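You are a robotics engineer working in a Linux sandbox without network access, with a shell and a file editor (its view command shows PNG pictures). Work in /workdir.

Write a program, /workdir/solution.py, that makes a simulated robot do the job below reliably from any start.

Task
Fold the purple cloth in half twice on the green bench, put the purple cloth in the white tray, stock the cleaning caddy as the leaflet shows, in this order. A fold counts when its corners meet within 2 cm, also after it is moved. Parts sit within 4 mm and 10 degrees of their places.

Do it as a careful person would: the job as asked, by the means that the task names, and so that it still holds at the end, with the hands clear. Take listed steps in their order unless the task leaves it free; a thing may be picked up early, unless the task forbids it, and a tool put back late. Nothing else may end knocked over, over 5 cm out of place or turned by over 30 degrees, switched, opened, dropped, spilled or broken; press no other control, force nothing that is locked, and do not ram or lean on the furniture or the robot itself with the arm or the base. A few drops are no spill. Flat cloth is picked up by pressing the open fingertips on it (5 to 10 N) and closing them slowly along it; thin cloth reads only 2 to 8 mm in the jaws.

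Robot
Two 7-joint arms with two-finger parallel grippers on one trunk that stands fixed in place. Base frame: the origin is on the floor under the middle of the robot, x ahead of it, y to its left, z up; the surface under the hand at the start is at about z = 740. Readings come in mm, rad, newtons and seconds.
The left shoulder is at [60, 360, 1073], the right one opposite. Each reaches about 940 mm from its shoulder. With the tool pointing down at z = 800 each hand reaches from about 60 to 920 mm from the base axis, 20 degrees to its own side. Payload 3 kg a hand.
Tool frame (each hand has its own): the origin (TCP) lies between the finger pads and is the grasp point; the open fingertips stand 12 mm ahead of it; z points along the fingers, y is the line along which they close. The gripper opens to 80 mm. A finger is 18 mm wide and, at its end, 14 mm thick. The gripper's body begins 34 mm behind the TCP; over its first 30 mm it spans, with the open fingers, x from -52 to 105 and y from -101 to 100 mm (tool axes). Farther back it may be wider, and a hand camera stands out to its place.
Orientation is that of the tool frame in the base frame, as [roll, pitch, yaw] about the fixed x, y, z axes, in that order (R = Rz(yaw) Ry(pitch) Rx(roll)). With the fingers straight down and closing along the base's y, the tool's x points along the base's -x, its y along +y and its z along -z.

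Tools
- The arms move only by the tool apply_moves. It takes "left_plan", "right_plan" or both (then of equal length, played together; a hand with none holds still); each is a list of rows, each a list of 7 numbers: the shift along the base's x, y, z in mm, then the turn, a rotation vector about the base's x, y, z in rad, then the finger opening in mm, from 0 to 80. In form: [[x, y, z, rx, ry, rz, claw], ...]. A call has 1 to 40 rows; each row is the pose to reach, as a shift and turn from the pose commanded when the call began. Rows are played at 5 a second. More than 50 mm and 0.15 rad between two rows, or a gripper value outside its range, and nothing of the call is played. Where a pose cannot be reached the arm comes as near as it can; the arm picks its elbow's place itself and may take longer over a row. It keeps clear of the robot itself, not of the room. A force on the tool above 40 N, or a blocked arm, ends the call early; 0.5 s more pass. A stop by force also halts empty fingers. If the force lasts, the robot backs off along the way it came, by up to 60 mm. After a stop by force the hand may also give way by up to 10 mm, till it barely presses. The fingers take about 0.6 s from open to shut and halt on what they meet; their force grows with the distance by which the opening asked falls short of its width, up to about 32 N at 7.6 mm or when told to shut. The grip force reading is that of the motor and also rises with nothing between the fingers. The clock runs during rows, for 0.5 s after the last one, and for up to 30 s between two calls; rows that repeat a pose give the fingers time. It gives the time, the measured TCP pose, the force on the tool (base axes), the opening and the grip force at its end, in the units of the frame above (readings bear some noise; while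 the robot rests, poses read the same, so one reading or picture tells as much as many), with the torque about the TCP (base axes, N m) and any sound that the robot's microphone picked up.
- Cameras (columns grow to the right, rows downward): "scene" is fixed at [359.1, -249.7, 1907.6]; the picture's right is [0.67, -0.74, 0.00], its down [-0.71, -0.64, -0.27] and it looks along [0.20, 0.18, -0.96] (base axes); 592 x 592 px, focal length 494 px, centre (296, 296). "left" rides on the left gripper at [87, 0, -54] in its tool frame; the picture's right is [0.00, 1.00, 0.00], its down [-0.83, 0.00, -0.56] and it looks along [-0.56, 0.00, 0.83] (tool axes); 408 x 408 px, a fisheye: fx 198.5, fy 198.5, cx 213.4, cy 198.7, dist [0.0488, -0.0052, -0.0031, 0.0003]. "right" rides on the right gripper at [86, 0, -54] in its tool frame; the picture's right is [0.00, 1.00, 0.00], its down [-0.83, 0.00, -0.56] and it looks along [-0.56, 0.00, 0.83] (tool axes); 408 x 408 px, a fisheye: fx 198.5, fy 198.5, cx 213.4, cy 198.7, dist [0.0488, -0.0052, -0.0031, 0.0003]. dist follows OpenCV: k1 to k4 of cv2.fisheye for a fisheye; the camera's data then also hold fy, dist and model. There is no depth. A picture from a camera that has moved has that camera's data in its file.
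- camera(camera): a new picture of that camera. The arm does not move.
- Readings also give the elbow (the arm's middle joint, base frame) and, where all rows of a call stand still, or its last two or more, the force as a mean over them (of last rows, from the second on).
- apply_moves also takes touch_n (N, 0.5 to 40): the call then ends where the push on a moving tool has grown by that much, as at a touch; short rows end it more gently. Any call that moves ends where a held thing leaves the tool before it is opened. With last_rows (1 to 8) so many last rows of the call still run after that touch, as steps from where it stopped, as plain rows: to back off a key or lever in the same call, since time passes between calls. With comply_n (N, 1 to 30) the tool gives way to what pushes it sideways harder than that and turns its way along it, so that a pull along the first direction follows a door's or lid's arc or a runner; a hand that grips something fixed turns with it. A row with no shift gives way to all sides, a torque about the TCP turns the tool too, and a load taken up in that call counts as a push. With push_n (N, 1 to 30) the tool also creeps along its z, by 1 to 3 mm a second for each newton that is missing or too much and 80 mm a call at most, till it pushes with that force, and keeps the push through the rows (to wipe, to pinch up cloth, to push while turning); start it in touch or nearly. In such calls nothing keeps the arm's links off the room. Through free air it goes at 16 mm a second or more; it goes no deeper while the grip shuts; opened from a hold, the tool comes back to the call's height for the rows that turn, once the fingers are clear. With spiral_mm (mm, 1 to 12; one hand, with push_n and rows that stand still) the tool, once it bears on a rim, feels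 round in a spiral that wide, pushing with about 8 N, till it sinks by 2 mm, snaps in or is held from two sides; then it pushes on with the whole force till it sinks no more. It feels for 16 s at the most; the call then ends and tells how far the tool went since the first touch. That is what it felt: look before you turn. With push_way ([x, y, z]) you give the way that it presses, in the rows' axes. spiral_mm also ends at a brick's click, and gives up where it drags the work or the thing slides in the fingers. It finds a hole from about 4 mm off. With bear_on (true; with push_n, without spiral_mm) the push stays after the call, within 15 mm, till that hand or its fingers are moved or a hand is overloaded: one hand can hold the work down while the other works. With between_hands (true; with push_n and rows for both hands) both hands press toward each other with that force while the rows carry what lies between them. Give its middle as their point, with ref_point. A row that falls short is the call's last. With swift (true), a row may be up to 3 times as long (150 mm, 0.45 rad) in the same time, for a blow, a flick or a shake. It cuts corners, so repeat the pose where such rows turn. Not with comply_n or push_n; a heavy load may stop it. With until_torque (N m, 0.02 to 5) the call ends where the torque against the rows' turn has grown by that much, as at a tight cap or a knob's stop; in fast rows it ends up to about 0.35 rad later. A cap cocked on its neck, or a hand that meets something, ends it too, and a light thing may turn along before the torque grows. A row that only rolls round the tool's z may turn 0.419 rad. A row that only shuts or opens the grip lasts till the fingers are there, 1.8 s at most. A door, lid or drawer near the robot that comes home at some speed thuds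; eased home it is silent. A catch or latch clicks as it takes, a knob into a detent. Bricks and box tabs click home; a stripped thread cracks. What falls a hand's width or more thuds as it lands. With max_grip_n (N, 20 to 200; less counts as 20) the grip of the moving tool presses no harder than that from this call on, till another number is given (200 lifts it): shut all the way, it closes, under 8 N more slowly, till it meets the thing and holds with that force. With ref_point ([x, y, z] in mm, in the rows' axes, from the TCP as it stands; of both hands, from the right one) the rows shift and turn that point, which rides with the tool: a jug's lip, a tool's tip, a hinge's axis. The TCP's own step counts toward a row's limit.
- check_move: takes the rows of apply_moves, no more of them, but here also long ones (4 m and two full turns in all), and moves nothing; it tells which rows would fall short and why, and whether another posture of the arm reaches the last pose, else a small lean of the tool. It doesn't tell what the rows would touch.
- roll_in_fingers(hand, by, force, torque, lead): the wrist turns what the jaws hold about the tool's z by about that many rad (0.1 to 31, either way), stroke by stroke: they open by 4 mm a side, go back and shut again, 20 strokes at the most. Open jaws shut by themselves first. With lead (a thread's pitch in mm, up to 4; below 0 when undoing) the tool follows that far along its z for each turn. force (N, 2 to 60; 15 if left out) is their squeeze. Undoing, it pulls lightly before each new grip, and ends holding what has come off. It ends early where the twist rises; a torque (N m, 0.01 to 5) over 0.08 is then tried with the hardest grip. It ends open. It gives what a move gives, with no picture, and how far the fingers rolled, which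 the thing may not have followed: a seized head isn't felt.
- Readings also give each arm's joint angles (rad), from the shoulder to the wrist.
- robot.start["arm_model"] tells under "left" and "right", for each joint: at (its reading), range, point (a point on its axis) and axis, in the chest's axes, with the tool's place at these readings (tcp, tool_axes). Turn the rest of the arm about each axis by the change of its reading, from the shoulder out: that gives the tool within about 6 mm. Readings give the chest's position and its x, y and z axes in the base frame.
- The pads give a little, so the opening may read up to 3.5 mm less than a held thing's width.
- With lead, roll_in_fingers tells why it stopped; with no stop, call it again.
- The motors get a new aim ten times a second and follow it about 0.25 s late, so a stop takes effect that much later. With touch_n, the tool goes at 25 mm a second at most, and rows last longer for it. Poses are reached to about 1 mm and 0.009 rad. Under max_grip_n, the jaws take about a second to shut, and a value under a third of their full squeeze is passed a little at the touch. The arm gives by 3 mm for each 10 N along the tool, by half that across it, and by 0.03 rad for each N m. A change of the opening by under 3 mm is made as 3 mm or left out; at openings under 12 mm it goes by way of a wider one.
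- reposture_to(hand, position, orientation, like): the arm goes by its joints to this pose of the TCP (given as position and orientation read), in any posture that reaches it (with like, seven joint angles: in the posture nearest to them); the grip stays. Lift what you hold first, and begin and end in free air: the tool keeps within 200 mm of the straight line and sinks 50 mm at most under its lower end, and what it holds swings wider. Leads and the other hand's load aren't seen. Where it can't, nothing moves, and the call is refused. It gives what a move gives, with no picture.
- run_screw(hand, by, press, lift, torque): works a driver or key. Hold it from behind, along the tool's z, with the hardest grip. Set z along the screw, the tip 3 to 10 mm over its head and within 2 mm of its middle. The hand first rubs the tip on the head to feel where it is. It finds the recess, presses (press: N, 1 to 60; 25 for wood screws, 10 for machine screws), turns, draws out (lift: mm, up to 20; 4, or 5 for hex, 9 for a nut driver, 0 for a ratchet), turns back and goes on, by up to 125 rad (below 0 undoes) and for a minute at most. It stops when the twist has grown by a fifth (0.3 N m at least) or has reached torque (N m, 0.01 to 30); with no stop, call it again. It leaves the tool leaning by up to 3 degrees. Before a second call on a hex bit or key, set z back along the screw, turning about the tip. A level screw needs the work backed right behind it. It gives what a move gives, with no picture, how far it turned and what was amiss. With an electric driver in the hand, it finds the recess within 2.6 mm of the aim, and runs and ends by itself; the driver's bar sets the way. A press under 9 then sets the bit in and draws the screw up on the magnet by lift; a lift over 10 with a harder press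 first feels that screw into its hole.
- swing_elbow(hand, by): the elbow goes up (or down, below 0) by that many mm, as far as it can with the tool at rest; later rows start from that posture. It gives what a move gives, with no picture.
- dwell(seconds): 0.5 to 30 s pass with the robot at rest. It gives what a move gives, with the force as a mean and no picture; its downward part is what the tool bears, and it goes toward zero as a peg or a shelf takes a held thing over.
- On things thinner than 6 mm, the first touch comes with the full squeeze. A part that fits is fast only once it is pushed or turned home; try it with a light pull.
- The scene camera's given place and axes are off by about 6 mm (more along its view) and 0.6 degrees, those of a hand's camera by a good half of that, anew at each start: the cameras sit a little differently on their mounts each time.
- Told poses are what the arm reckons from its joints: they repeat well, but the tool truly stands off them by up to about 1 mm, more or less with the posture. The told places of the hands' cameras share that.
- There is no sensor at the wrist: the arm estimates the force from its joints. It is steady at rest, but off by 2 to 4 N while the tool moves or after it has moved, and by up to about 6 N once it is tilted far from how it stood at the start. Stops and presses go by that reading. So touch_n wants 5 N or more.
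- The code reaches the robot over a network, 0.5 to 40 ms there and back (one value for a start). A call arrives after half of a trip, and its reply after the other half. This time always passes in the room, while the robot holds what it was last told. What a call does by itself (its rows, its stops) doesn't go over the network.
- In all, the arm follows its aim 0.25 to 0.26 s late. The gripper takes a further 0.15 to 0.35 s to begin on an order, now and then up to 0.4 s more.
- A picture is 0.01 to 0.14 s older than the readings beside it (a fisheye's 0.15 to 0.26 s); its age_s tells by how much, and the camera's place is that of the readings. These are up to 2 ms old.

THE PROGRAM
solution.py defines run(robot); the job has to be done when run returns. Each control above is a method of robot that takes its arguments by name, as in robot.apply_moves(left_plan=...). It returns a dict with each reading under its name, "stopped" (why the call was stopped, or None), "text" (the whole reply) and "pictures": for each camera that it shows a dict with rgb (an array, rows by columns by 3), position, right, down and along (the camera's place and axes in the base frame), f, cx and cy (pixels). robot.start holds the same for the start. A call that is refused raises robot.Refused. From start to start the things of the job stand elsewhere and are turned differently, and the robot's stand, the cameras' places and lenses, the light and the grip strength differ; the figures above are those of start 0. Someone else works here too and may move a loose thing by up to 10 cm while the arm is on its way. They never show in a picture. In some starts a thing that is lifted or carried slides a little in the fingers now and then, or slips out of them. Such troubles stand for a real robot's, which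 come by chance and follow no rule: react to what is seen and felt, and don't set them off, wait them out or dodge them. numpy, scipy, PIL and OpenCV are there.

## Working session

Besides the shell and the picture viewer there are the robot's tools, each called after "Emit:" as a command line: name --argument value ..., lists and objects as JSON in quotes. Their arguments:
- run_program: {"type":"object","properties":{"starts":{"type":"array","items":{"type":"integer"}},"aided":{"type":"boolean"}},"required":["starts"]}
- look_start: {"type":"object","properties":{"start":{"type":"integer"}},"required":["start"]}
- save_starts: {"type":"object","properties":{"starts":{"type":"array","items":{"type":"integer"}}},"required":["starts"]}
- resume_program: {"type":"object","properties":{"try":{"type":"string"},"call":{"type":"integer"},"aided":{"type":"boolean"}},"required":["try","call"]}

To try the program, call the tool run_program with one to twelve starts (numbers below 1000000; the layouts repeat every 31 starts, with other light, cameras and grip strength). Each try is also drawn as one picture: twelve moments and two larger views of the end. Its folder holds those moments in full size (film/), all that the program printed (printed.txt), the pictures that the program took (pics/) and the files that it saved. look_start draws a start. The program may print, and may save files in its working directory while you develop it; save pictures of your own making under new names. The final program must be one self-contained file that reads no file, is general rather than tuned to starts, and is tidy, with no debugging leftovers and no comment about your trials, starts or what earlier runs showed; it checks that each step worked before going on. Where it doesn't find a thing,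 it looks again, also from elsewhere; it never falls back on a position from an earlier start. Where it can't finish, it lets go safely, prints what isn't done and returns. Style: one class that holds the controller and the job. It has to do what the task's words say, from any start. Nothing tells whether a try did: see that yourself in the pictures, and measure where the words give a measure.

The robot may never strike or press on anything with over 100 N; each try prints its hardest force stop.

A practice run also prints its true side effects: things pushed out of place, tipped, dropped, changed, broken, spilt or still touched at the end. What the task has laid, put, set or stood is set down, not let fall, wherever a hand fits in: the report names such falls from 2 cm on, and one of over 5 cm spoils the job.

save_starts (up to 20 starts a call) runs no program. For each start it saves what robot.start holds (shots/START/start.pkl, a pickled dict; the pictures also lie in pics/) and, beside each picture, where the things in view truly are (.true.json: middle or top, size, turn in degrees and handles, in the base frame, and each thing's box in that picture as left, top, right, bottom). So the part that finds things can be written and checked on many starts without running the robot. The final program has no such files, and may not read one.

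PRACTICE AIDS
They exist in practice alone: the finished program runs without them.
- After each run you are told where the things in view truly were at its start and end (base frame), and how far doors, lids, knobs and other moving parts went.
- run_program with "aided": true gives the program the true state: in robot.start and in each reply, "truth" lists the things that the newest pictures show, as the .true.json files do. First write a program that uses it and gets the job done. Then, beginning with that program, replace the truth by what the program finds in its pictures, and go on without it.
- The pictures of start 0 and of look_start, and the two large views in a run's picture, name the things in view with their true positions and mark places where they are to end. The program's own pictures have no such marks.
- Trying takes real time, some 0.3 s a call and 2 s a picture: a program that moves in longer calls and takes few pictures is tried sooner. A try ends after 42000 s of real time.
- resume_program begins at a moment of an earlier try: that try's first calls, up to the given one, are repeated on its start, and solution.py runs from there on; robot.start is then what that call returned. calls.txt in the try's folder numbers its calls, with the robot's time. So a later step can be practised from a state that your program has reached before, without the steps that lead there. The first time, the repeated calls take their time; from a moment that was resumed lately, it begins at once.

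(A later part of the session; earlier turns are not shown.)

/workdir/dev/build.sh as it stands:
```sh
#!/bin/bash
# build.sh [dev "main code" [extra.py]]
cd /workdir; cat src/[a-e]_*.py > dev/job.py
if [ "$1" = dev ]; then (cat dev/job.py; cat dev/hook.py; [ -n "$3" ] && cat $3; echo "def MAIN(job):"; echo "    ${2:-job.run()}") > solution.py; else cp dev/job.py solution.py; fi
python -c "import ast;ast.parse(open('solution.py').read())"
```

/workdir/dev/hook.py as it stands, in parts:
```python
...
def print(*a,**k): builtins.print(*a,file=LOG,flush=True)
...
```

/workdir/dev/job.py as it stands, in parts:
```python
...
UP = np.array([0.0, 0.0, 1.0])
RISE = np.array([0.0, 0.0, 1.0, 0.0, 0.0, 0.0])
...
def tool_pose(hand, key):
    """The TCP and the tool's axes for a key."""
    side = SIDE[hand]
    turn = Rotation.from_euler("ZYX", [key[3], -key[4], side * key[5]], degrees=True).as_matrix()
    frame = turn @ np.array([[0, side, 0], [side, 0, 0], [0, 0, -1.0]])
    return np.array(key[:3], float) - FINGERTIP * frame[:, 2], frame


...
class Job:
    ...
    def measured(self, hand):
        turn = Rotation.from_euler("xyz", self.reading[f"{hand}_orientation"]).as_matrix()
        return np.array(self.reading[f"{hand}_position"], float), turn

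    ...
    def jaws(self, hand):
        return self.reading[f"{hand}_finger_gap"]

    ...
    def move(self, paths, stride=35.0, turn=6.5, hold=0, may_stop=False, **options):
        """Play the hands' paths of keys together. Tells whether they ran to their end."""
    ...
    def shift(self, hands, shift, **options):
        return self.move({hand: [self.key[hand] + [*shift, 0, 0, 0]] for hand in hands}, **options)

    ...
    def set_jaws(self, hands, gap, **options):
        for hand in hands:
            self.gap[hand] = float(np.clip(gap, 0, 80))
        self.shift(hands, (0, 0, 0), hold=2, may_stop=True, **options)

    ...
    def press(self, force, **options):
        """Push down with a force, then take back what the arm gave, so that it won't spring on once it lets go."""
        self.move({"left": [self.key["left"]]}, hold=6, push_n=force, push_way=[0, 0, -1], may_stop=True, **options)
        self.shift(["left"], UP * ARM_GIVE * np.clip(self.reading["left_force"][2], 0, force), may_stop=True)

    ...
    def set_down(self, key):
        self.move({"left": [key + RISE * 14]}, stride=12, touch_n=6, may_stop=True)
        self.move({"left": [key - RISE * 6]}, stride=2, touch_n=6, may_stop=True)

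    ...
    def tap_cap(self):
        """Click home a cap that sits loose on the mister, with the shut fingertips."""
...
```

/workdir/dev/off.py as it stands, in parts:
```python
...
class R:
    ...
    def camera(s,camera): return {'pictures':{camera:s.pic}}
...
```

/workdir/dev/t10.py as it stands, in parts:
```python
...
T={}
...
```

Emit:
resume_program --try "056_start14" --call 194 --aided true

```text
start 14: the program ran to its end; ended at 363 s after 16 calls; force stops 0; side effects: sc cap is still touched; picture: runs/057_start14/film.png
truly, at the start (base frame, mm): purple cloth middle [698.0, -25.0, 741.0], its own corners [[498.0, 129.0, 741.0], [542.0, -223.0, 741.0], [896.0, -174.0, 741.0], [852.0, 169.0, 741.0]], 100% lying open; green bench top [797.0, 333.0, 740.0], turned -90.0 degrees; tray top [704.0, -402.0, 744.0], turned -78.0 degrees; teal mister middle [838.0, 301.0, 794.0], turned 32.0 degrees; red dust blower middle [785.0, 444.0, 799.0], turned 5.0 degrees; yellow lens brush middle [781.0, 328.0, 792.0], turned -79.0 degrees; blue swab tube middle [595.0, 485.0, 781.0], turned 35.0 degrees; orange squeegee middle [720.0, 318.0, 771.0], turned -33.0 degrees; white mister cap middle [716.0, 180.0, 753.0], turned -167.0 degrees; brass thumb nut middle [547.0, 708.0, 753.0], turned -90.0 degrees; brass thumb nut middle [547.0, 628.0, 753.0], turned -90.0 degrees; brass thumb nut middle [599.0, 668.0, 753.0], turned -90.0 degrees; brass thumb nut middle [599.0, 588.0, 753.0], turned -90.0 degrees; clamp rest middle [652.0, 648.0, 746.0], turned -90.0 degrees; red frame middle [637.0, 883.0, 756.0], turned -180.0 degrees; white tray middle [704.0, -402.0, 755.0], turned -78.0 degrees
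truly, at the end (base frame, mm): purple cloth middle [690.0, -410.0, 748.0], its own corners [[592.0, -344.0, 749.0], [591.0, -341.0, 745.0], [588.0, -349.0, 747.0], [591.0, -343.0, 747.0]], 26% lying open; green bench top [797.0, 333.0, 740.0], turned -90.0 degrees; tray top [704.0, -402.0, 744.0], turned -78.0 degrees; teal mister middle [549.0, 431.0, 809.0], turned 4.0 degrees; red dust blower middle [785.0, 444.0, 799.0], turned 5.0 degrees; yellow lens brush middle [781.0, 328.0, 792.0], turned -79.0 degrees; blue swab tube middle [595.0, 485.0, 781.0], turned 35.0 degrees; orange squeegee middle [720.0, 318.0, 771.0], turned -33.0 degrees; white mister cap middle [547.0, 435.0, 855.0], turned 164.0 degrees; cleaning caddy middle [549.0, 341.0, 757.0], turned -91.0 degrees; brass thumb nut middle [599.0, 588.0, 753.0], turned -90.0 degrees; brass thumb nut middle [547.0, 628.0, 753.0], turned -90.0 degrees; brass thumb nut middle [599.0, 668.0, 753.0], turned -90.0 degrees; clamp rest middle [652.0, 648.0, 746.0], turned -90.0 degrees; clear press plate middle [707.0, 648.0, 770.0], turned -90.0 degrees; brass thumb nut middle [547.0, 708.0, 753.0], turned -90.0 degrees
```

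```bash
cd /workdir && cut -c1-220 runs/057_start14/log.txt | head -20
```

```text
start [547.4, 423.7, 854.2] [-1.2, 0.0, 4.7] 25.0 37.8 [549.0, 424.0, 850.0] 1 [547.0, 338.0, 757.0]
   #2 t352 ['heard: snap'] ('l', [546.8, 423.9, 853.1], [-8.8, 0.1, 29.2], 25.0)
pressed [546.3, 423.7, 853.2] [-3.2, 0.9, 9.5] 25.0 38.6 [548.0, 424.0, 849.0] 1 [547.0, 338.0, 757.0]
open33 [546.4, 423.1, 853.1] [-1.9, -1.7, 10.2] 33.0 0.0 [546.0, 427.0, 849.0] 2 [547.0, 338.0, 757.0]
open42 [546.7, 422.7, 852.9] [-2.4, -3.5, 9.1] 41.9 0.0 [544.0, 430.0, 850.0] 4 [548.0, 338.0, 757.0]
turn+30 [547.4, 422.1, 853.0] [0.6, -4.0, 8.7] 41.9 0.0 [541.0, 426.0, 850.0] 5 [548.0, 338.0, 757.0]
   MOVED #11  white mister cap [541. 426. 850.] -> [548. 431. 850.] 4
turn-30 [546.3, 423.4, 852.9] [-3.0, -1.3, 11.0] 42.2 0.0 [548.0, 431.0, 850.0] 4 [548.0, 338.0, 757.0]
open50 [546.3, 423.3, 852.8] [-3.3, -4.5, 7.4] 49.6 0.1 [547.0, 434.0, 850.0] 6 [548.0, 339.0, 757.0]
   MOVED #15  teal mister [548. 429. 804.] -> [549. 431. 809.] 6
   MOVED #15  white mister cap [547. 434. 850.] -> [547. 435. 855.] 6
up10 [546.4, 424.0, 858.6] [0.0, -0.1, -0.5] 49.9 0.1 [547.0, 435.0, 855.0] 6 [549.0, 341.0, 757.0]
END t363 real 22 {'mister': ([549, 431, 809], 4.0, 6), 'cap': ([547, 435, 855], 164.0, 6), 'blower': ([785, 444, 799], 5.0, 0), 'brush': ([781, 328, 792], -79.0, 0), 'swab tube': ([595, 485, 781], 35.0, 0), 'squeegee': (
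```

```bash
cd /workdir/dev && cat > x7.py <<'E'
def st(job,tag):
    job.robot.camera(camera='left'); T=job.robot.T; r=job.reading
    print(tag,r['left_position'],r['left_force'],r['left_finger_gap'],r['left_grip_force'],T['white mister cap']['centre'],T['white mister cap']['tilt'],T['cleaning caddy']['centre'])
def X(job):
    job.key['left'][3]=127.5; job.gap['left']=0; st(job,'start')
    job.set_jaws(['left'],42); st(job,'open42')
    job.shift(['left'],UP*40); st(job,'up')
    job.caddy=np.array([547.,338,740,0,0,0]); job.tap_cap(); st(job,'tapped'); print(job.clicked,job.key['left'])
    job.shift(['left'],UP*40); st(job,'up')
E
cd ..; bash dev/build.sh dev "X(job)" dev/x7.py
```

```text
(no output)
```

Emit:
resume_program --try "056_start14" --call 194 --aided true

```text
start 14: the program ran to its end; ended at 362 s after 13 calls; force stops 0; side effects: sc cap is still touched; picture: runs/058_start14/film.png
truly, at the start (base frame, mm): purple cloth middle [698.0, -25.0, 741.0], its own corners [[498.0, 129.0, 741.0], [542.0, -223.0, 741.0], [896.0, -174.0, 741.0], [852.0, 169.0, 741.0]], 100% lying open; green bench top [797.0, 333.0, 740.0], turned -90.0 degrees; tray top [704.0, -402.0, 744.0], turned -78.0 degrees; teal mister middle [838.0, 301.0, 794.0], turned 32.0 degrees; red dust blower middle [785.0, 444.0, 799.0], turned 5.0 degrees; yellow lens brush middle [781.0, 328.0, 792.0], turned -79.0 degrees; blue swab tube middle [595.0, 485.0, 781.0], turned 35.0 degrees; orange squeegee middle [720.0, 318.0, 771.0], turned -33.0 degrees; white mister cap middle [716.0, 180.0, 753.0], turned -167.0 degrees; brass thumb nut middle [547.0, 708.0, 753.0], turned -90.0 degrees; brass thumb nut middle [547.0, 628.0, 753.0], turned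 -90.0 degrees; brass thumb nut middle [599.0, 668.0, 753.0], turned -90.0 degrees; brass thumb nut middle [599.0, 588.0, 753.0], turned -90.0 degrees; clamp rest middle [652.0, 648.0, 746.0], turned -90.0 degrees; red frame middle [637.0, 883.0, 756.0], turned -180.0 degrees; white tray middle [704.0, -402.0, 755.0], turned -78.0 degrees
truly, at the end (base frame, mm): purple cloth middle [690.0, -410.0, 748.0], its own corners [[592.0, -344.0, 749.0], [591.0, -341.0, 745.0], [588.0, -349.0, 747.0], [591.0, -343.0, 747.0]], 26% lying open; green bench top [797.0, 333.0, 740.0], turned -90.0 degrees; tray top [704.0, -402.0, 744.0], turned -78.0 degrees; teal mister middle [550.0, 423.0, 839.0], turned 30.0 degrees; red dust blower middle [785.0, 444.0, 799.0], turned 5.0 degrees; yellow lens brush middle [781.0, 328.0, 792.0], turned -79.0 degrees; blue swab tube middle [595.0, 485.0, 781.0], turned 35.0 degrees; orange squeegee middle [720.0, 318.0, 771.0], turned -33.0 degrees; white mister cap middle [549.0, 424.0, 885.0], turned 156.0 degrees; cleaning caddy middle [548.0, 337.0, 757.0], turned -91.0 degrees; brass thumb nut middle [599.0, 588.0, 753.0], turned -90.0 degrees; brass thumb nut middle [547.0, 628.0, 753.0], turned -90.0 degrees; brass thumb nut middle [599.0, 668.0, 753.0], turned -90.0 degrees; clamp rest middle [652.0, 648.0, 746.0], turned -90.0 degrees; clear press plate middle [707.0, 648.0, 770.0], turned -90.0 degrees; brass thumb nut middle [547.0, 708.0, 753.0], turned -90.0 degrees
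```

```bash
cd /workdir && cut -c1-220 runs/058_start14/log.txt | head -20
```

```text
start [547.4, 423.7, 854.2] [-1.2, 0.0, 4.7] 25.0 37.8 [549.0, 424.0, 850.0] 1 [547.0, 338.0, 757.0]
   MOVED #2  white mister cap [549. 424. 850.] -> [544. 431. 851.] 10
open42 [546.5, 424.1, 853.6] [-1.2, -0.6, 1.7] 41.9 0.0 [544.0, 431.0, 851.0] 10 [547.0, 338.0, 757.0]
   MOVED #4  white mister cap [544. 431. 851.] -> [544. 431. 889.] 3
up [546.3, 423.5, 892.1] [0.6, -0.7, -1.3] 42.2 0.2 [544.0, 431.0, 889.0] 3 [547.0, 338.0, 757.0]
   #9 t360 ['heard: snap'] ('l', [546.7, 424.7, 852.8], [-8.5, 0.8, 29.1], 25.0)
#10 t361 tap_cap  None
tapped [546.3, 425.1, 853.0] [-3.6, 1.5, 8.8] 25.0 37.9 [549.0, 425.0, 849.0] 1 [548.0, 338.0, 757.0]
True [546.2 425.1 841.   90.    0.    0. ]
   MOVED #12  teal mister [549. 424. 803.] -> [550. 423. 839.] 2
   MOVED #12  white mister cap [549. 425. 849.] -> [549. 424. 885.] 2
up [546.9, 425.0, 889.4] [-0.6, -0.9, -1.3] 25.0 37.9 [549.0, 424.0, 885.0] 2 [548.0, 337.0, 757.0]
END t362 real 21 {'mister': ([550, 423, 839], 30.0, 2), 'cap': ([549, 424, 885], 156.0, 2), 'blower': ([785, 444, 799], 5.0, 0), 'brush': ([781, 328, 792], -79.0, 0), 'swab tube': ([595, 485, 781], 35.0, 0), 'squeegee': 
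```

```bash
cd /workdir/dev && sed -n 182,189p ../runs/056_start14/calls.txt && cat > x7.py <<'E'
def st(job,tag):
    job.robot.camera(camera='left'); T=job.robot.T; r=job.reading
    print(tag,r['left_position'],r['left_force'],r['left_finger_gap'],r['left_grip_force'],T['white mister cap']['centre'],T['white mister cap']['tilt'],T['white mister cap']['yaw'])
def X(job):
    job.key['left'][3]=127.5; job.gap['left']=46; st(job,'start')
    job.set_jaws(['left'],0); st(job,'shut')
    job.set_jaws(['left'],46); st(job,'open')
    job.set_jaws(['left'],0); st(job,'shut')
    job.shift(['left'],UP*30); job.shift(['left'],-UP*30,stride=10)
    job.set_jaws(['left'],46); st(job,'open')
E
cd ..; bash dev/build.sh dev "X(job)" dev/x7.py
```

```text
182 330.9 s apply_moves
183 331.8 s apply_moves
184 333.9 s apply_moves
185 334.9 s apply_moves
186 335.8 s apply_moves
187 336.9 s apply_moves
188 338.4 s apply_moves
189 341.9 s apply_moves
```

Emit:
resume_program --try "056_start14" --call 186 --aided true

```text
start 14: the program ran to its end; ended at 342 s after 9 calls; force stops 1, the hardest at 40 N; side effects: sc cap is still touched; picture: runs/059_start14/film.png
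truly, at the start (base frame, mm): purple cloth middle [698.0, -25.0, 741.0], its own corners [[498.0, 129.0, 741.0], [542.0, -223.0, 741.0], [896.0, -174.0, 741.0], [852.0, 169.0, 741.0]], 100% lying open; green bench top [797.0, 333.0, 740.0], turned -90.0 degrees; tray top [704.0, -402.0, 744.0], turned -78.0 degrees; teal mister middle [838.0, 301.0, 794.0], turned 32.0 degrees; red dust blower middle [785.0, 444.0, 799.0], turned 5.0 degrees; yellow lens brush middle [781.0, 328.0, 792.0], turned -79.0 degrees; blue swab tube middle [595.0, 485.0, 781.0], turned 35.0 degrees; orange squeegee middle [720.0, 318.0, 771.0], turned -33.0 degrees; white mister cap middle [716.0, 180.0, 753.0], turned -167.0 degrees; brass thumb nut middle [547.0, 708.0, 753.0], turned -90.0 degrees; brass thumb nut middle [547.0, 628.0, 753.0], turned -90.0 degrees; brass thumb nut middle [599.0, 668.0, 753.0], turned -90.0 degrees; brass thumb nut middle [599.0, 588.0, 753.0], turned -90.0 degrees; clamp rest middle [652.0, 648.0, 746.0], turned -90.0 degrees; red frame middle [637.0, 883.0, 756.0], turned -180.0 degrees; white tray middle [704.0, -402.0, 755.0], turned -78.0 degrees
truly, at the end (base frame, mm): purple cloth middle [690.0, -410.0, 748.0], its own corners [[592.0, -344.0, 749.0], [591.0, -341.0, 745.0], [588.0, -349.0, 747.0], [591.0, -343.0, 747.0]], 26% lying open; tray top [704.0, -402.0, 744.0], turned -78.0 degrees; teal mister middle [548.0, 424.0, 802.0], turned 32.0 degrees; red dust blower middle [785.0, 444.0, 799.0], turned 5.0 degrees; yellow lens brush middle [781.0, 328.0, 792.0], turned -79.0 degrees; blue swab tube middle [595.0, 485.0, 781.0], turned 35.0 degrees; orange squeegee middle [720.0, 318.0, 771.0], turned -33.0 degrees; white mister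 cap middle [716.0, 181.0, 753.0], turned -166.0 degrees; cleaning caddy middle [547.0, 338.0, 757.0], turned -90.0 degrees; leaflet middle [1008.0, 330.0, 873.0], turned -93.0 degrees; white tray middle [704.0, -402.0, 755.0], turned -78.0 degrees; brass thumb nut middle [599.0, 588.0, 753.0], turned -90.0 degrees
```

```bash
cd /workdir && cut -c1-160 runs/059_start14/log.txt | head -20
```

```text
start [714.4, 180.9, 757.1] [-0.8, -0.5, -1.3] 45.8 0.1 [716.0, 180.0, 753.0] 0 -167.0
shut [714.3, 180.8, 757.1] [0.1, 1.0, -1.1] 25.0 38.2 [716.0, 181.0, 753.0] 1 -167.0
   MOVED #4  white mister cap [716. 181. 753.] -> [710. 189. 753.] 3
open [714.3, 180.7, 757.0] [0.9, 1.0, -1.7] 46.1 0.1 [710.0, 189.0, 753.0] 3 -166.0
   MOVED #6  white mister cap [710. 189. 753.] -> [716. 181. 753.] 2
shut [714.3, 180.7, 757.0] [0.9, 1.0, -1.6] 25.0 37.4 [716.0, 181.0, 753.0] 2 -166.0
   MOVED #8  white mister cap [716. 181. 753.] -> [716. 181. 783.] 2
   #9 t342 ['stopped in row 3 (left hand): the force on the tool passed its limit at 40 N (the readings are from after the stop)'] ('l', [714.2, 180.5, 757.1], 
   MOVED #9  white mister cap [716. 181. 783.] -> [716. 181. 753.] 2
Traceback (most recent call last):
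  File "solution.py", line 1184, in run
    try: MAIN(job)
         ~~~~^^^^^
  File "solution.py", line 1199, in MAIN
    X(job)
    ~^^^^^
  File "solution.py", line 1196, in X
    job.shift(['left'],UP*30); job.shift(['left'],-UP*30,stride=10)
                               ~~~~~~~~~^^^^^^^^^^^^^^^^^^^^^^^^^^^
  File "solution.py", line 353, in shift
```

```bash
cd /workdir/dev && cat > x7.py <<'E'
def cap(job):
    job.robot.camera(camera='left'); return np.array(job.robot.T['white mister cap']['centre'])
def X(job):
    job.robot.where='x:cap'
    job.key['left'][3]=127.5; job.gap['left']=46; rng=np.random.default_rng(1)
    for force,n in ((20,45),(200,25)):
        out=[]
        for k in range(n):
            if k:
                c=cap(job); key=np.array([*(c[:2]+rng.uniform(-1.5,1.5,2)),745,rng.uniform(60,140),0,0]); job.move({'left':[key]},hold=1)
            job.set_jaws(['left'],0,max_grip_n=force); g=job.jaws('left'); f=job.reading['left_grip_force']
            job.set_jaws(['left'],46); d=np.linalg.norm(cap(job)[:2]-job.key['left'][:2]); out.append('%.1f/%.0f/%.0f'%(g,f,d))
            if d>6: break
        print(force,' '.join(out))
        if d>6: break
E
cd ..; bash dev/build.sh dev "X(job)" dev/x7.py
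```

```text
(no output)
```

Emit:
resume_program --try "056_start14" --call 186 --aided true

```text
start 14: the program ran to its end; ended at 430 s after 128 calls; force stops 1, the hardest at 40 N; side effects: sc cap is still touched; picture: runs/060_start14/film.png
truly, at the start (base frame, mm): purple cloth middle [698.0, -25.0, 741.0], its own corners [[498.0, 129.0, 741.0], [542.0, -223.0, 741.0], [896.0, -174.0, 741.0], [852.0, 169.0, 741.0]], 100% lying open; green bench top [797.0, 333.0, 740.0], turned -90.0 degrees; tray top [704.0, -402.0, 744.0], turned -78.0 degrees; teal mister middle [838.0, 301.0, 794.0], turned 32.0 degrees; red dust blower middle [785.0, 444.0, 799.0], turned 5.0 degrees; yellow lens brush middle [781.0, 328.0, 792.0], turned -79.0 degrees; blue swab tube middle [595.0, 485.0, 781.0], turned 35.0 degrees; orange squeegee middle [720.0, 318.0, 771.0], turned -33.0 degrees; white mister cap middle [716.0, 180.0, 753.0], turned -167.0 degrees; brass thumb nut middle [547.0, 708.0, 753.0], turned -90.0 degrees; brass thumb nut middle [547.0, 628.0, 753.0], turned -90.0 degrees; brass thumb nut middle [599.0, 668.0, 753.0], turned -90.0 degrees; brass thumb nut middle [599.0, 588.0, 753.0], turned -90.0 degrees; clamp rest middle [652.0, 648.0, 746.0], turned -90.0 degrees; red frame middle [637.0, 883.0, 756.0], turned -180.0 degrees; white tray middle [704.0, -402.0, 755.0], turned -78.0 degrees
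truly, at the end (base frame, mm): purple cloth middle [690.0, -410.0, 748.0], its own corners [[592.0, -344.0, 749.0], [591.0, -341.0, 745.0], [588.0, -349.0, 747.0], [591.0, -343.0, 747.0]], 26% lying open; green bench top [797.0, 333.0, 740.0], turned -90.0 degrees; tray top [704.0, -402.0, 744.0], turned -78.0 degrees; teal mister middle [548.0, 424.0, 802.0], turned 32.0 degrees; red dust blower middle [785.0, 444.0, 799.0], turned 5.0 degrees; yellow lens brush middle [781.0, 328.0, 792.0], turned -79.0 degrees; blue swab tube middle [595.0, 485.0, 781.0], turned 35.0 degrees; orange squeegee middle [720.0, 318.0, 771.0], turned -33.0 degrees; white mister cap middle [721.0, 167.0, 754.0], turned -170.0 degrees; cleaning caddy middle [547.0, 338.0, 757.0], turned -90.0 degrees; leaflet middle [1008.0, 330.0, 873.0], turned -93.0 degrees; white tray middle [704.0, -402.0, 755.0], turned -78.0 degrees; brass thumb nut middle [599.0, 588.0, 753.0], turned -90.0 degrees
```

```bash
cd /workdir && cut -c1-700 runs/060_start14/log.txt | grep -v END | head -20
```

```text
   #127 t430 ['stopped in row 1 (left hand): the force on the tool passed its limit at 40 N (the readings are from after the stop)'] ('l', [725.1, 158.7, 756.9], [0.4, -1.7, -0.1], 45.4)
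20 25.9/0/2 25.9/0/1 25.6/0/6 25.6/0/2 25.6/1/2 25.0/17/1 26.2/0/1 26.2/0/1 26.2/0/1 26.2/0/2 26.2/0/1 25.3/16/1 25.6/15/1 25.6/0/2 25.6/0/1 27.2/0/0 25.6/0/1 25.6/19/1 26.9/0/1 27.8/0/2 25.9/0/1 25.3/16/1 26.2/0/2 25.3/10/1 26.2/0/2 26.6/0/9
```

```bash
cd /workdir/dev && cat > x7.py <<'E'
def st(job,tag):
    job.robot.camera(camera='left'); T=job.robot.T; r=job.reading; c=np.array(T['white mister cap']['centre']); p,R=job.measured('left')
    print(tag,r['left_position'],r['left_force'],r['left_finger_gap'],'rel',(c-p)@R,T['white mister cap']['tilt'],T['white mister cap']['yaw'],T['cleaning caddy']['centre'])
def X(job):
    job.robot.where='x:cap'
    job.key['left'][3]=127.5; job.gap['left']=0; st(job,'start')
    job.set_jaws(['left'],34); st(job,'open34')
    for f in (15,22,29):
        job.move({"left": [job.key["left"]]}, hold=6, push_n=f, push_way=[0, 0, -1], may_stop=True); st(job,'press%d'%f)
    job.gap['left']=44; job.move({"left": [job.key["left"]]}, hold=6, push_n=29, push_way=[0, 0, -1], may_stop=True); st(job,'press open')
    job.shift(['left'],UP*20,may_stop=True); st(job,'up')
E
cd ..; bash dev/build.sh dev "X(job)" dev/x7.py
```

```text
(no output)
```

Emit:
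resume_program --try "056_start14" --call 194 --aided true

```text
start 14: the program ran to its end; ended at 359 s after 13 calls; force stops 0; side effects: none; picture: runs/061_start14/film.png
truly, at the start (base frame, mm): purple cloth middle [698.0, -25.0, 741.0], its own corners [[498.0, 129.0, 741.0], [542.0, -223.0, 741.0], [896.0, -174.0, 741.0], [852.0, 169.0, 741.0]], 100% lying open; green bench top [797.0, 333.0, 740.0], turned -90.0 degrees; tray top [704.0, -402.0, 744.0], turned -78.0 degrees; teal mister middle [838.0, 301.0, 794.0], turned 32.0 degrees; red dust blower middle [785.0, 444.0, 799.0], turned 5.0 degrees; yellow lens brush middle [781.0, 328.0, 792.0], turned -79.0 degrees; blue swab tube middle [595.0, 485.0, 781.0], turned 35.0 degrees; orange squeegee middle [720.0, 318.0, 771.0], turned -33.0 degrees; white mister cap middle [716.0, 180.0, 753.0], turned -167.0 degrees; brass thumb nut middle [547.0, 708.0, 753.0], turned -90.0 degrees; brass thumb nut middle [547.0, 628.0, 753.0], turned -90.0 degrees; brass thumb nut middle [599.0, 668.0, 753.0], turned -90.0 degrees; brass thumb nut middle [599.0, 588.0, 753.0], turned -90.0 degrees; clamp rest middle [652.0, 648.0, 746.0], turned -90.0 degrees; red frame middle [637.0, 883.0, 756.0], turned -180.0 degrees; white tray middle [704.0, -402.0, 755.0], turned -78.0 degrees
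truly, at the end (base frame, mm): purple cloth middle [690.0, -410.0, 748.0], its own corners [[592.0, -344.0, 749.0], [591.0, -341.0, 745.0], [588.0, -349.0, 747.0], [591.0, -343.0, 747.0]], 26% lying open; green bench top [797.0, 333.0, 740.0], turned -90.0 degrees; tray top [704.0, -402.0, 744.0], turned -78.0 degrees; teal mister middle [548.0, 424.0, 802.0], turned 32.0 degrees; red dust blower middle [785.0, 444.0, 799.0], turned 5.0 degrees; yellow lens brush middle [781.0, 328.0, 792.0], turned -79.0 degrees; blue swab tube middle [595.0, 485.0, 781.0], turned 35.0 degrees; orange squeegee middle [720.0, 318.0, 771.0], turned -33.0 degrees; white mister cap middle [548.0, 424.0, 850.0], turned -159.0 degrees; cleaning caddy middle [547.0, 338.0, 757.0], turned -90.0 degrees; brass thumb nut middle [599.0, 588.0, 753.0], turned -90.0 degrees; brass thumb nut middle [547.0, 628.0, 753.0], turned -90.0 degrees; brass thumb nut middle [599.0, 668.0, 753.0], turned -90.0 degrees; clamp rest middle [652.0, 648.0, 746.0], turned -90.0 degrees; clear press plate middle [707.0, 648.0, 770.0], turned -90.0 degrees; brass thumb nut middle [547.0, 708.0, 753.0], turned -90.0 degrees
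```

```bash
cd /workdir && cut -c1-200 runs/061_start14/log.txt | grep -v END | head -20
```

```text
start [547.4, 423.7, 854.2] [-1.2, 0.0, 4.7] 25.0 rel [-1.5 -0.8  4.2] 1 -166.0 [547.0, 338.0, 757.0]
open34 [546.6, 424.1, 853.7] [-0.9, -0.2, 1.5] 33.9 rel [-2.7  2.9  2.7] 8 -166.0 [547.0, 338.0, 757.0]
press15 [547.4, 424.0, 852.7] [-3.6, 0.3, 15.3] 34.2 rel [-2.3  2.   1.7] 12 -166.0 [547.0, 338.0, 757.0]
press22 [547.0, 424.3, 852.6] [-4.5, 1.0, 22.1] 34.6 rel [-2.4  1.5  0.6] 14 -165.0 [547.0, 338.0, 757.0]
press29 [547.1, 425.2, 852.2] [-8.2, 2.1, 29.3] 34.9 rel [-2.4  1.7  0.2] 18 -165.0 [547.0, 338.0, 757.0]
press open [548.3, 424.6, 851.6] [-5.2, -0.3, 31.0] 44.5 rel [-2.1  6.5 -1.4] 20 -165.0 [547.0, 338.0, 757.0]
up [546.1, 423.7, 857.5] [1.2, 0.0, -1.2] 43.8 rel [-1.8 -0.8  7.5] 0 -159.0 [547.0, 338.0, 757.0]
```

```bash
cd /workdir/dev && cat > x7.py <<'E'
def cap(job): return np.array(job.robot.T['white mister cap']['centre'])
def rel(job):
    p,R=job.measured('left'); return (cap(job)-p)@R
def X(job):
    job.robot.where='x:cap'; job.robot.camera(camera='left')
    job.key['left'][3]=127.5; job.gap['left']=46; rng=np.random.default_rng(2)
    for off,n in ((1.3,130),(6.3,130)):
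        stuck=0; xs=[]
        for k in range(n):
            h=rng.uniform(60,140); c=cap(job)
            if job.robot.T['white mister cap']['tilt']>30: print('fell'); return
            key=np.array([*c[:2],745,h,0,0]); R=tool_pose('left',key)[1]; key[:3]+=R[:,0]*(off+rng.uniform(-1,1))+R[:,1]*rng.uniform(-1,1)
            job.move({'left':[key]},hold=1,turn=8,may_stop=True)
            a=rel(job); job.set_jaws(['left'],0); b=rel(job); g=job.jaws('left'); xs.append(b[0]-a[0])
            job.set_jaws(['left'],46)
            if abs(rel(job)[1])>6:
                stuck+=1; print('stuck',k,a,b,g,(job.robot.T['white mister cap']['yaw']-h)%360)
                for t in range(4):
                    job.press(29); job.shift(['left'],UP*30,may_stop=True); print('   after press',rel(job),job.robot.T['white mister cap']['tilt'])
                    if cap(job)[2]<765: break
                    job.set_down(key)
                else: return
                job.move({'left':[np.array([*cap(job)[:2],780,h,0,0])]}); job.move({'left':[np.array([*cap(job)[:2],745,h,0,0])]},stride=8)
        print(off,'stuck',stuck,'of',n,'x shift',np.percentile(xs,[0,10,50,90,100]))
E
cd ..; bash dev/build.sh dev "X(job)" dev/x7.py
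```

```text
(no output)
```

Emit:
resume_program --try "056_start14" --call 186 --aided true

```text
start 14: the program ran to its end; ended at 379 s after 33 calls; force stops 0; side effects: sc cap is still touched; picture: runs/062_start14/film.png
truly, at the start (base frame, mm): purple cloth middle [698.0, -25.0, 741.0], its own corners [[498.0, 129.0, 741.0], [542.0, -223.0, 741.0], [896.0, -174.0, 741.0], [852.0, 169.0, 741.0]], 100% lying open; green bench top [797.0, 333.0, 740.0], turned -90.0 degrees; tray top [704.0, -402.0, 744.0], turned -78.0 degrees; teal mister middle [838.0, 301.0, 794.0], turned 32.0 degrees; red dust blower middle [785.0, 444.0, 799.0], turned 5.0 degrees; yellow lens brush middle [781.0, 328.0, 792.0], turned -79.0 degrees; blue swab tube middle [595.0, 485.0, 781.0], turned 35.0 degrees; orange squeegee middle [720.0, 318.0, 771.0], turned -33.0 degrees; white mister cap middle [716.0, 180.0, 753.0], turned -167.0 degrees; brass thumb nut middle [547.0, 708.0, 753.0], turned -90.0 degrees; brass thumb nut middle [547.0, 628.0, 753.0], turned -90.0 degrees; brass thumb nut middle [599.0, 668.0, 753.0], turned -90.0 degrees; brass thumb nut middle [599.0, 588.0, 753.0], turned -90.0 degrees; clamp rest middle [652.0, 648.0, 746.0], turned -90.0 degrees; red frame middle [637.0, 883.0, 756.0], turned -180.0 degrees; white tray middle [704.0, -402.0, 755.0], turned -78.0 degrees
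truly, at the end (base frame, mm): purple cloth middle [690.0, -410.0, 748.0], its own corners [[592.0, -344.0, 749.0], [591.0, -341.0, 745.0], [588.0, -349.0, 747.0], [591.0, -343.0, 747.0]], 26% lying open; green bench top [797.0, 333.0, 740.0], turned -90.0 degrees; tray top [704.0, -402.0, 744.0], turned -78.0 degrees; teal mister middle [548.0, 424.0, 802.0], turned 32.0 degrees; red dust blower middle [785.0, 444.0, 799.0], turned 5.0 degrees; yellow lens brush middle [781.0, 328.0, 792.0], turned -79.0 degrees; blue swab tube middle [595.0, 485.0, 781.0], turned 35.0 degrees; orange squeegee middle [720.0, 318.0, 771.0], turned -33.0 degrees; white mister cap middle [713.0, 187.0, 753.0], turned -167.0 degrees; cleaning caddy middle [547.0, 338.0, 757.0], turned -90.0 degrees; leaflet middle [1008.0, 330.0, 873.0], turned -93.0 degrees; white tray middle [704.0, -402.0, 755.0], turned -78.0 degrees; brass thumb nut middle [599.0, 588.0, 753.0], turned -90.0 degrees
```

```bash
cd /workdir && cut -c1-200 runs/062_start14/log.txt | grep -vE "END|SLID" | head -50
```

```text
stuck 3 [-1.6  1.4  4. ] [-1.7 -0.9  4. ] 25.0 80.40535880995259
   after press [-1.1  9.5  3.5] 2
   #18 t359 ['stopped in row 11 (left hand): TOUCH'] ('l', [715.2, 177.4, 757.0], [1.4, 0.0, -0.4], 45.8)
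   after press [-1.3  9.3  3.9] 2
   #23 t366 ['stopped in row 11 (left hand): TOUCH'] ('l', [715.2, 177.7, 757.2], [0.2, 0.0, 0.2], 45.8)
   after press [-0.9  9.5  3.5] 2
   #28 t373 ['stopped in row 11 (left hand): TOUCH'] ('l', [714.9, 177.4, 756.9], [1.2, 0.0, -0.1], 45.8)
   after press [-1.3 10.   3.7] 2
   #33 t380 ['stopped in row 10 (left hand): TOUCH'] ('l', [714.9, 177.6, 757.3], [1.0, 0.5, -0.5], 45.8)
```

```bash
cd /workdir/dev && sed -i 's/for off,n in ((1.3,130),(6.3,130)):/for off,n in ((6.5,110),(-4.5,110),(4,60)):/' x7.py && cd .. && bash dev/build.sh dev "X(job)" dev/x7.py
```

```text
(no output)
```

Emit:
resume_program --try "056_start14" --call 186 --aided true

```text
start 14: the program ran to its end; ended at 1074 s after 538 calls; force stops 1, the hardest at 40 N; side effects: sc cap is still touched; picture: runs/063_start14/film.png
truly, at the start (base frame, mm): purple cloth middle [698.0, -25.0, 741.0], its own corners [[498.0, 129.0, 741.0], [542.0, -223.0, 741.0], [896.0, -174.0, 741.0], [852.0, 169.0, 741.0]], 100% lying open; green bench top [797.0, 333.0, 740.0], turned -90.0 degrees; tray top [704.0, -402.0, 744.0], turned -78.0 degrees; teal mister middle [838.0, 301.0, 794.0], turned 32.0 degrees; red dust blower middle [785.0, 444.0, 799.0], turned 5.0 degrees; yellow lens brush middle [781.0, 328.0, 792.0], turned -79.0 degrees; blue swab tube middle [595.0, 485.0, 781.0], turned 35.0 degrees; orange squeegee middle [720.0, 318.0, 771.0], turned -33.0 degrees; white mister cap middle [716.0, 180.0, 753.0], turned -167.0 degrees; brass thumb nut middle [547.0, 708.0, 753.0], turned -90.0 degrees; brass thumb nut middle [547.0, 628.0, 753.0], turned -90.0 degrees; brass thumb nut middle [599.0, 668.0, 753.0], turned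 -90.0 degrees; brass thumb nut middle [599.0, 588.0, 753.0], turned -90.0 degrees; clamp rest middle [652.0, 648.0, 746.0], turned -90.0 degrees; red frame middle [637.0, 883.0, 756.0], turned -180.0 degrees; white tray middle [704.0, -402.0, 755.0], turned -78.0 degrees
truly, at the end (base frame, mm): purple cloth middle [690.0, -410.0, 748.0], its own corners [[592.0, -344.0, 749.0], [591.0, -341.0, 745.0], [588.0, -349.0, 747.0], [591.0, -343.0, 747.0]], 26% lying open; green bench top [797.0, 333.0, 740.0], turned -90.0 degrees; tray top [704.0, -402.0, 744.0], turned -78.0 degrees; teal mister middle [548.0, 424.0, 802.0], turned 32.0 degrees; red dust blower middle [785.0, 444.0, 799.0], turned 5.0 degrees; yellow lens brush middle [781.0, 328.0, 792.0], turned -79.0 degrees; blue swab tube middle [595.0, 485.0, 781.0], turned 35.0 degrees; orange squeegee middle [720.0, 318.0, 771.0], turned -33.0 degrees; white mister cap middle [755.0, 36.0, 753.0], turned -157.0 degrees; cleaning caddy middle [547.0, 338.0, 757.0], turned -90.0 degrees; leaflet middle [1008.0, 330.0, 873.0], turned -93.0 degrees; white tray middle [704.0, -402.0, 755.0], turned -78.0 degrees
```

```bash
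cd /workdir && cut -c1-200 runs/063_start14/log.txt | grep -vE "END|SLID|TOUCH" | head -30
```

```text
stuck 0 [-5.8 -0.5  4. ] [-5.8 -0.6  4.1] 25.0 112.07102926005467
   after press [ -6.5 -11.    3.1] 3
   after press [ -7.5 -10.   26. ] 0
stuck 2 [-5.1  1.2  4.1] [-4.6 -1.   4.2] 25.0 116.96791413067172
   after press [ -4.3 -10.7   2.7] 5
   after press [-6.9  7.6 21.9] 0
stuck 3 [-6.6  0.2  4.2] [-5.9 -1.1  4.2] 25.0 87.40535880995259
   after press [-6.  -9.6  0.5] 16
   after press [-5.7 -5.7 22.4] 0
stuck 10 [-6.5 -0.6  4.1] [-6.7 -0.8  4.1] 25.0 125.84740419764398
   #65 t419 ['stopped in row 3 (left hand): the force on the tool passed its limit at 40 N (the readings are from after the stop)'] ('l', [714.0, 167.3, 751.8], [0.5, -0.1, -1.2], 45.8)
   after press [ -7.1 -11.1  28.2] 0
stuck 34 [-6.  -0.5  4.3] [-5.9 -1.4  4.1] 24.6 93.93378588076808
   after press [-5.  -5.  20.3] 0
stuck 39 [-7.1 -0.2  3.7] [-7.  -1.3  4. ] 25.0 144.7814285298759
   after press [ -7.5 -10.8   3. ] 5
   after press [-10.7  -0.7  22.3] 0
stuck 80 [-7.4 -0.1  3.8] [-7.1 -0.9  4. ] 24.6 84.26774210359304
   after press [-7.5 -6.  18.1] 0
6.5 stuck 7 of 110 x shift [-1.8 -0.5 -0.   0.6  1.6]
stuck 43 [ 3.7 -0.9  3.8] [ 3.7 -0.9  3.8] 24.6 101.57345657198749
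   after press [3.2 9.1 3.9] 2
   after press [3.9 9.2 3.9] 2
   after press [2.9 9.7 4. ] 2
   after press [3.6 9.6 4.3] 2
```

```bash
cd /workdir/dev && cat > x7.py <<'E'
def cap(job): return np.array(job.robot.T['white mister cap']['centre'])
def rel(job):
    p,R=job.measured('left'); return (cap(job)-p)@R
def shut(job,mode):
    if mode=='max20':
        job.gap['left']=0; job.shift(['left'],(0,0,0),hold=8,max_grip_n=20)
    elif mode=='step':
        job.set_jaws(['left'],28,max_grip_n=200); job.set_jaws(['left'],24.5)
    else: job.set_jaws(['left'],0,max_grip_n=200)
def X(job,modes):
    job.robot.where='x:cap'; job.robot.camera(camera='left')
    job.key['left'][3]=127.5; job.gap['left']=46; rng=np.random.default_rng(3)
    for mode,n in modes:
        stuck=0; xs=[]
        for k in range(n):
            h=rng.uniform(70,130); c=cap(job)
            if job.robot.T['white mister cap']['tilt']>30: print('fell'); return
            key=np.array([*c[:2],745,h,0,0]); R=tool_pose('left',key)[1]; key[:3]+=R[:,0]*(1.3+rng.uniform(-1.5,1.5))+R[:,1]*rng.uniform(-1,1)
            job.move({'left':[key]},hold=1,turn=8,may_stop=True)
            a=rel(job); shut(job,mode); b=rel(job); g=job.jaws('left'); xs.append([g,job.reading['left_grip_force']])
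            job.set_jaws(['left'],46)
            if abs(rel(job)[1])>6:
                stuck+=1; print('stuck',mode,k,a,b,xs[-1],(job.robot.T['white mister cap']['yaw']-h)%360)
                for t,(p,l) in enumerate(((0,20),(0,-20),(0,35),(0,-35))):
                    k0=job.key['left'].copy(); job.move({'left':[k0+[0,0,0,0,p,l]]},turn=3,hold=2,push_n=12,push_way=[0,0,-1],may_stop=True)
                    job.shift(['left'],UP*30,may_stop=True); print('   after tilt',p,l,rel(job),job.robot.T['white mister cap']['tilt'],cap(job))
                    job.move({'left':[key+RISE*30]})
                    if cap(job)[2]<765: break
                    job.set_down(key)
                else: return
                job.move({'left':[np.array([*cap(job)[:2],780,h,0,0])]}); job.move({'left':[np.array([*cap(job)[:2],745,h,0,0])]},stride=8)
        print(mode,'stuck',stuck,'of',n,'gap, force',np.percentile(xs,[0,10,50,90,100],axis=0).T.tolist())
E
cd ..; bash dev/build.sh dev "X(job,[('step',120),('max20',120),('full',60)])" dev/x7.py
```

```text
(no output)
```

Emit:
resume_program --try "056_start14" --call 186 --aided true

```text
start 14: the program ran to its end; ended at 1475 s after 856 calls; force stops 1, the hardest at 40 N; side effects: sc cap is still touched; picture: runs/064_start14/film.png
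truly, at the start (base frame, mm): purple cloth middle [698.0, -25.0, 741.0], its own corners [[498.0, 129.0, 741.0], [542.0, -223.0, 741.0], [896.0, -174.0, 741.0], [852.0, 169.0, 741.0]], 100% lying open; green bench top [797.0, 333.0, 740.0], turned -90.0 degrees; tray top [704.0, -402.0, 744.0], turned -78.0 degrees; teal mister middle [838.0, 301.0, 794.0], turned 32.0 degrees; red dust blower middle [785.0, 444.0, 799.0], turned 5.0 degrees; yellow lens brush middle [781.0, 328.0, 792.0], turned -79.0 degrees; blue swab tube middle [595.0, 485.0, 781.0], turned 35.0 degrees; orange squeegee middle [720.0, 318.0, 771.0], turned -33.0 degrees; white mister cap middle [716.0, 180.0, 753.0], turned -167.0 degrees; brass thumb nut middle [547.0, 708.0, 753.0], turned -90.0 degrees; brass thumb nut middle [547.0, 628.0, 753.0], turned -90.0 degrees; brass thumb nut middle [599.0, 668.0, 753.0], turned -90.0 degrees; brass thumb nut middle [599.0, 588.0, 753.0], turned -90.0 degrees; clamp rest middle [652.0, 648.0, 746.0], turned -90.0 degrees; red frame middle [637.0, 883.0, 756.0], turned -180.0 degrees; white tray middle [704.0, -402.0, 755.0], turned -78.0 degrees
truly, at the end (base frame, mm): purple cloth middle [690.0, -410.0, 748.0], its own corners [[592.0, -344.0, 749.0], [591.0, -341.0, 745.0], [588.0, -349.0, 747.0], [591.0, -343.0, 747.0]], 26% lying open; green bench top [797.0, 333.0, 740.0], turned -90.0 degrees; tray top [704.0, -402.0, 744.0], turned -78.0 degrees; teal mister middle [548.0, 424.0, 802.0], turned 32.0 degrees; red dust blower middle [785.0, 444.0, 799.0], turned 5.0 degrees; yellow lens brush middle [781.0, 328.0, 792.0], turned -79.0 degrees; blue swab tube middle [595.0, 485.0, 781.0], turned 35.0 degrees; orange squeegee middle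 [720.0, 318.0, 771.0], turned -33.0 degrees; white mister cap middle [774.0, -4.0, 753.0], turned -177.0 degrees; white tray middle [704.0, -402.0, 755.0], turned -78.0 degrees; cleaning caddy middle [547.0, 338.0, 757.0], turned -90.0 degrees; leaflet middle [1008.0, 330.0, 873.0], turned -93.0 degrees
```

```bash
cd /workdir && cut -c1-200 runs/064_start14/log.txt | grep -vE "END|SLID|TOUCH" | head -30
```

```text
stuck step 6 [-0.1  1.2  4.2] [-0.3 -1.3  3.9] [25.0, 19.1] 81.22704019979068
   after tilt 0 20 [  0.1 -10.6   3.1] 20 [724. 169. 777.]
   after tilt 0 -20 [ -0.4 -11.4   4.2] 22 [719. 167. 775.]
   after tilt 0 35 [-12.1  -8.4  24.5] 0 [722. 172. 753.]
   #439 t852 ['stopped in row 2 (left hand): the force on the tool passed its limit at 40 N (the readings are from after the stop)'] ('l', [743.0, 94.3, 757.0], [0.0, 0.3, 1.6], 25.6)
step stuck 1 of 120 gap, force [[24.6, 25.0, 25.3, 25.6, 25.6], [0.8, 5.030000000000001, 18.8, 19.3, 38.6]]
stuck max20 50 [-2.9  0.2  4.4] [-2.6 -1.4  4. ] [25.0, 18.7] 54.975734115784945
   #650 t1160 ['left hand out of reach, approached as far as the arm can: row 6 (row 6: the arm is stretched; short by 0.0 mm and 0.017 rad)'] ('l', [755.6, 45.7, 757.8], [0.7, -4.1, 12.6], 46.4)
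   after tilt 0 20 [ -2.7 -10.6   2.8] 15 [759.  40. 774.]
   after tilt 0 -20 [ -2.6 -11.1   2.7] 21 [754.  38. 775.]
   #660 t1175 ['left hand out of reach, approached as far as the arm can: row 6 (row 6: the arm is stretched; short by 0.0 mm and 0.035 rad)'] ('l', [754.0, 49.0, 753.7], [4.3, -3.2, 7.0], 45.4)
   after tilt 0 35 [-7.4 -9.7 22. ] 0 [758.  41. 753.]
stuck max20 52 [-1.4 -1.   3.6] [-1.2 -0.8  4. ] [25.0, 19.3] 65.71300236079693
   #671 t1191 ['left hand out of reach, approached as far as the arm can: row 4 (row 4: the arm is stretched; short by 0.0 mm and 0.017 rad)'] ('l', [760.7, 38.5, 757.2], [-3.2, -4.4, 11.9], 46.7)
   #672 t1192 ['left hand out of reach, approached as far as the arm can: row 1 (row 1: the arm is stretched; short by 20.0 mm and 0.017 rad)'] ('l', [757.8, 42.5, 758.9], [0.3, -0.5, -1.2], 46.1)
   after tilt 0 20 [ -0.8 -10.7   2.8] 12 [760.  32. 756.]
   after tilt 0 -20 [ -1.4 -10.5   3. ] 19 [757.  31. 776.]
   #681 t1206 ['left hand out of reach, approached as far as the arm can: row 4 (row 4: the arm is stretched; short by 0.0 mm and 0.035 rad)'] ('l', [760.7, 40.3, 757.3], [-1.1, -4.2, 10.5], 46.7)
   #682 t1207 ['left hand out of reach, approached as far as the arm can: row 1 (row 1: the arm is stretched; short by 20.0 mm and 0.017 rad)'] ('l', [757.0, 43.8, 759.0], [0.8, -0.5, 0.0], 46.1)
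   after tilt 0 35 [ -0.7 -11.    3.8] 12 [759.  33. 755.]
   after tilt 0 -35 [ 0.9 -6.5 30.1] 0 [767.  37. 753.]
stuck max20 63 [-0.  -0.6  3.9] [-1.3 -0.9  4. ] [25.3, 19.3] 53.33604360768385
   #724 t1272 ['left hand out of reach, approached as far as the arm can: row 3 (row 3: the arm is stretched; short by 0.0 mm and 0.0 rad)'] ('l', [768.1, 26.7, 752.9], [3.5, -3.4, 11.0], 45.4)
   after tilt 0 20 [-3.2 -8.9 20.8] 0 [772.  20. 753.]
   #813 t1407 ['left hand out of reach, approached as far as the arm can: row 1 (row 1: the arm is stretched; short by 3.0 mm and 0.105 rad)'] ('l', [772.5, 0.1, 757.9], [-0.4, 1.4, -0.8], 46.1)
   #828 t1432 ['left hand out of reach, approached as far as the arm can: row 2 (row 2: the arm is stretched; short by 3.0 mm and 0.122 rad)'] ('l', [771.6, -2.7, 757.4], [-1.3, 0.5, -0.4], 45.4)
   #837 t1446 ['left hand out of reach, approached as far as the arm can: row 2 (row 2: the arm is stretched; short by 4.0 mm and 0.07 rad)'] ('l', [772.5, -1.9, 758.1], [0.9, -0.6, 0.0], 45.4)
   #846 t1460 ['left hand out of reach, approached as far as the arm can: row 3 (row 3: the arm is stretched; short by 3.0 mm and 0.07 rad)'] ('l', [771.6, -3.1, 757.3], [-0.8, 0.6, -0.5], 46.4)
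   #852 t1468 ['left hand out of reach, approached as far as the arm can: row 1 (row 1: the arm is stretched; short by 3.0 mm and 0.07 rad)'] ('l', [771.2, -3.2, 756.7], [-1.2, 0.0, -1.5], 46.4)
   #856 t1475 ['left hand out of reach, approached as far as the arm can: row 8 (row 8: the arm is stretched; short by 3.0 mm and 0.0 rad)'] ('l', [771.9, -3.2, 757.7], [0.8, -0.1, -1.7], 25.0)
```

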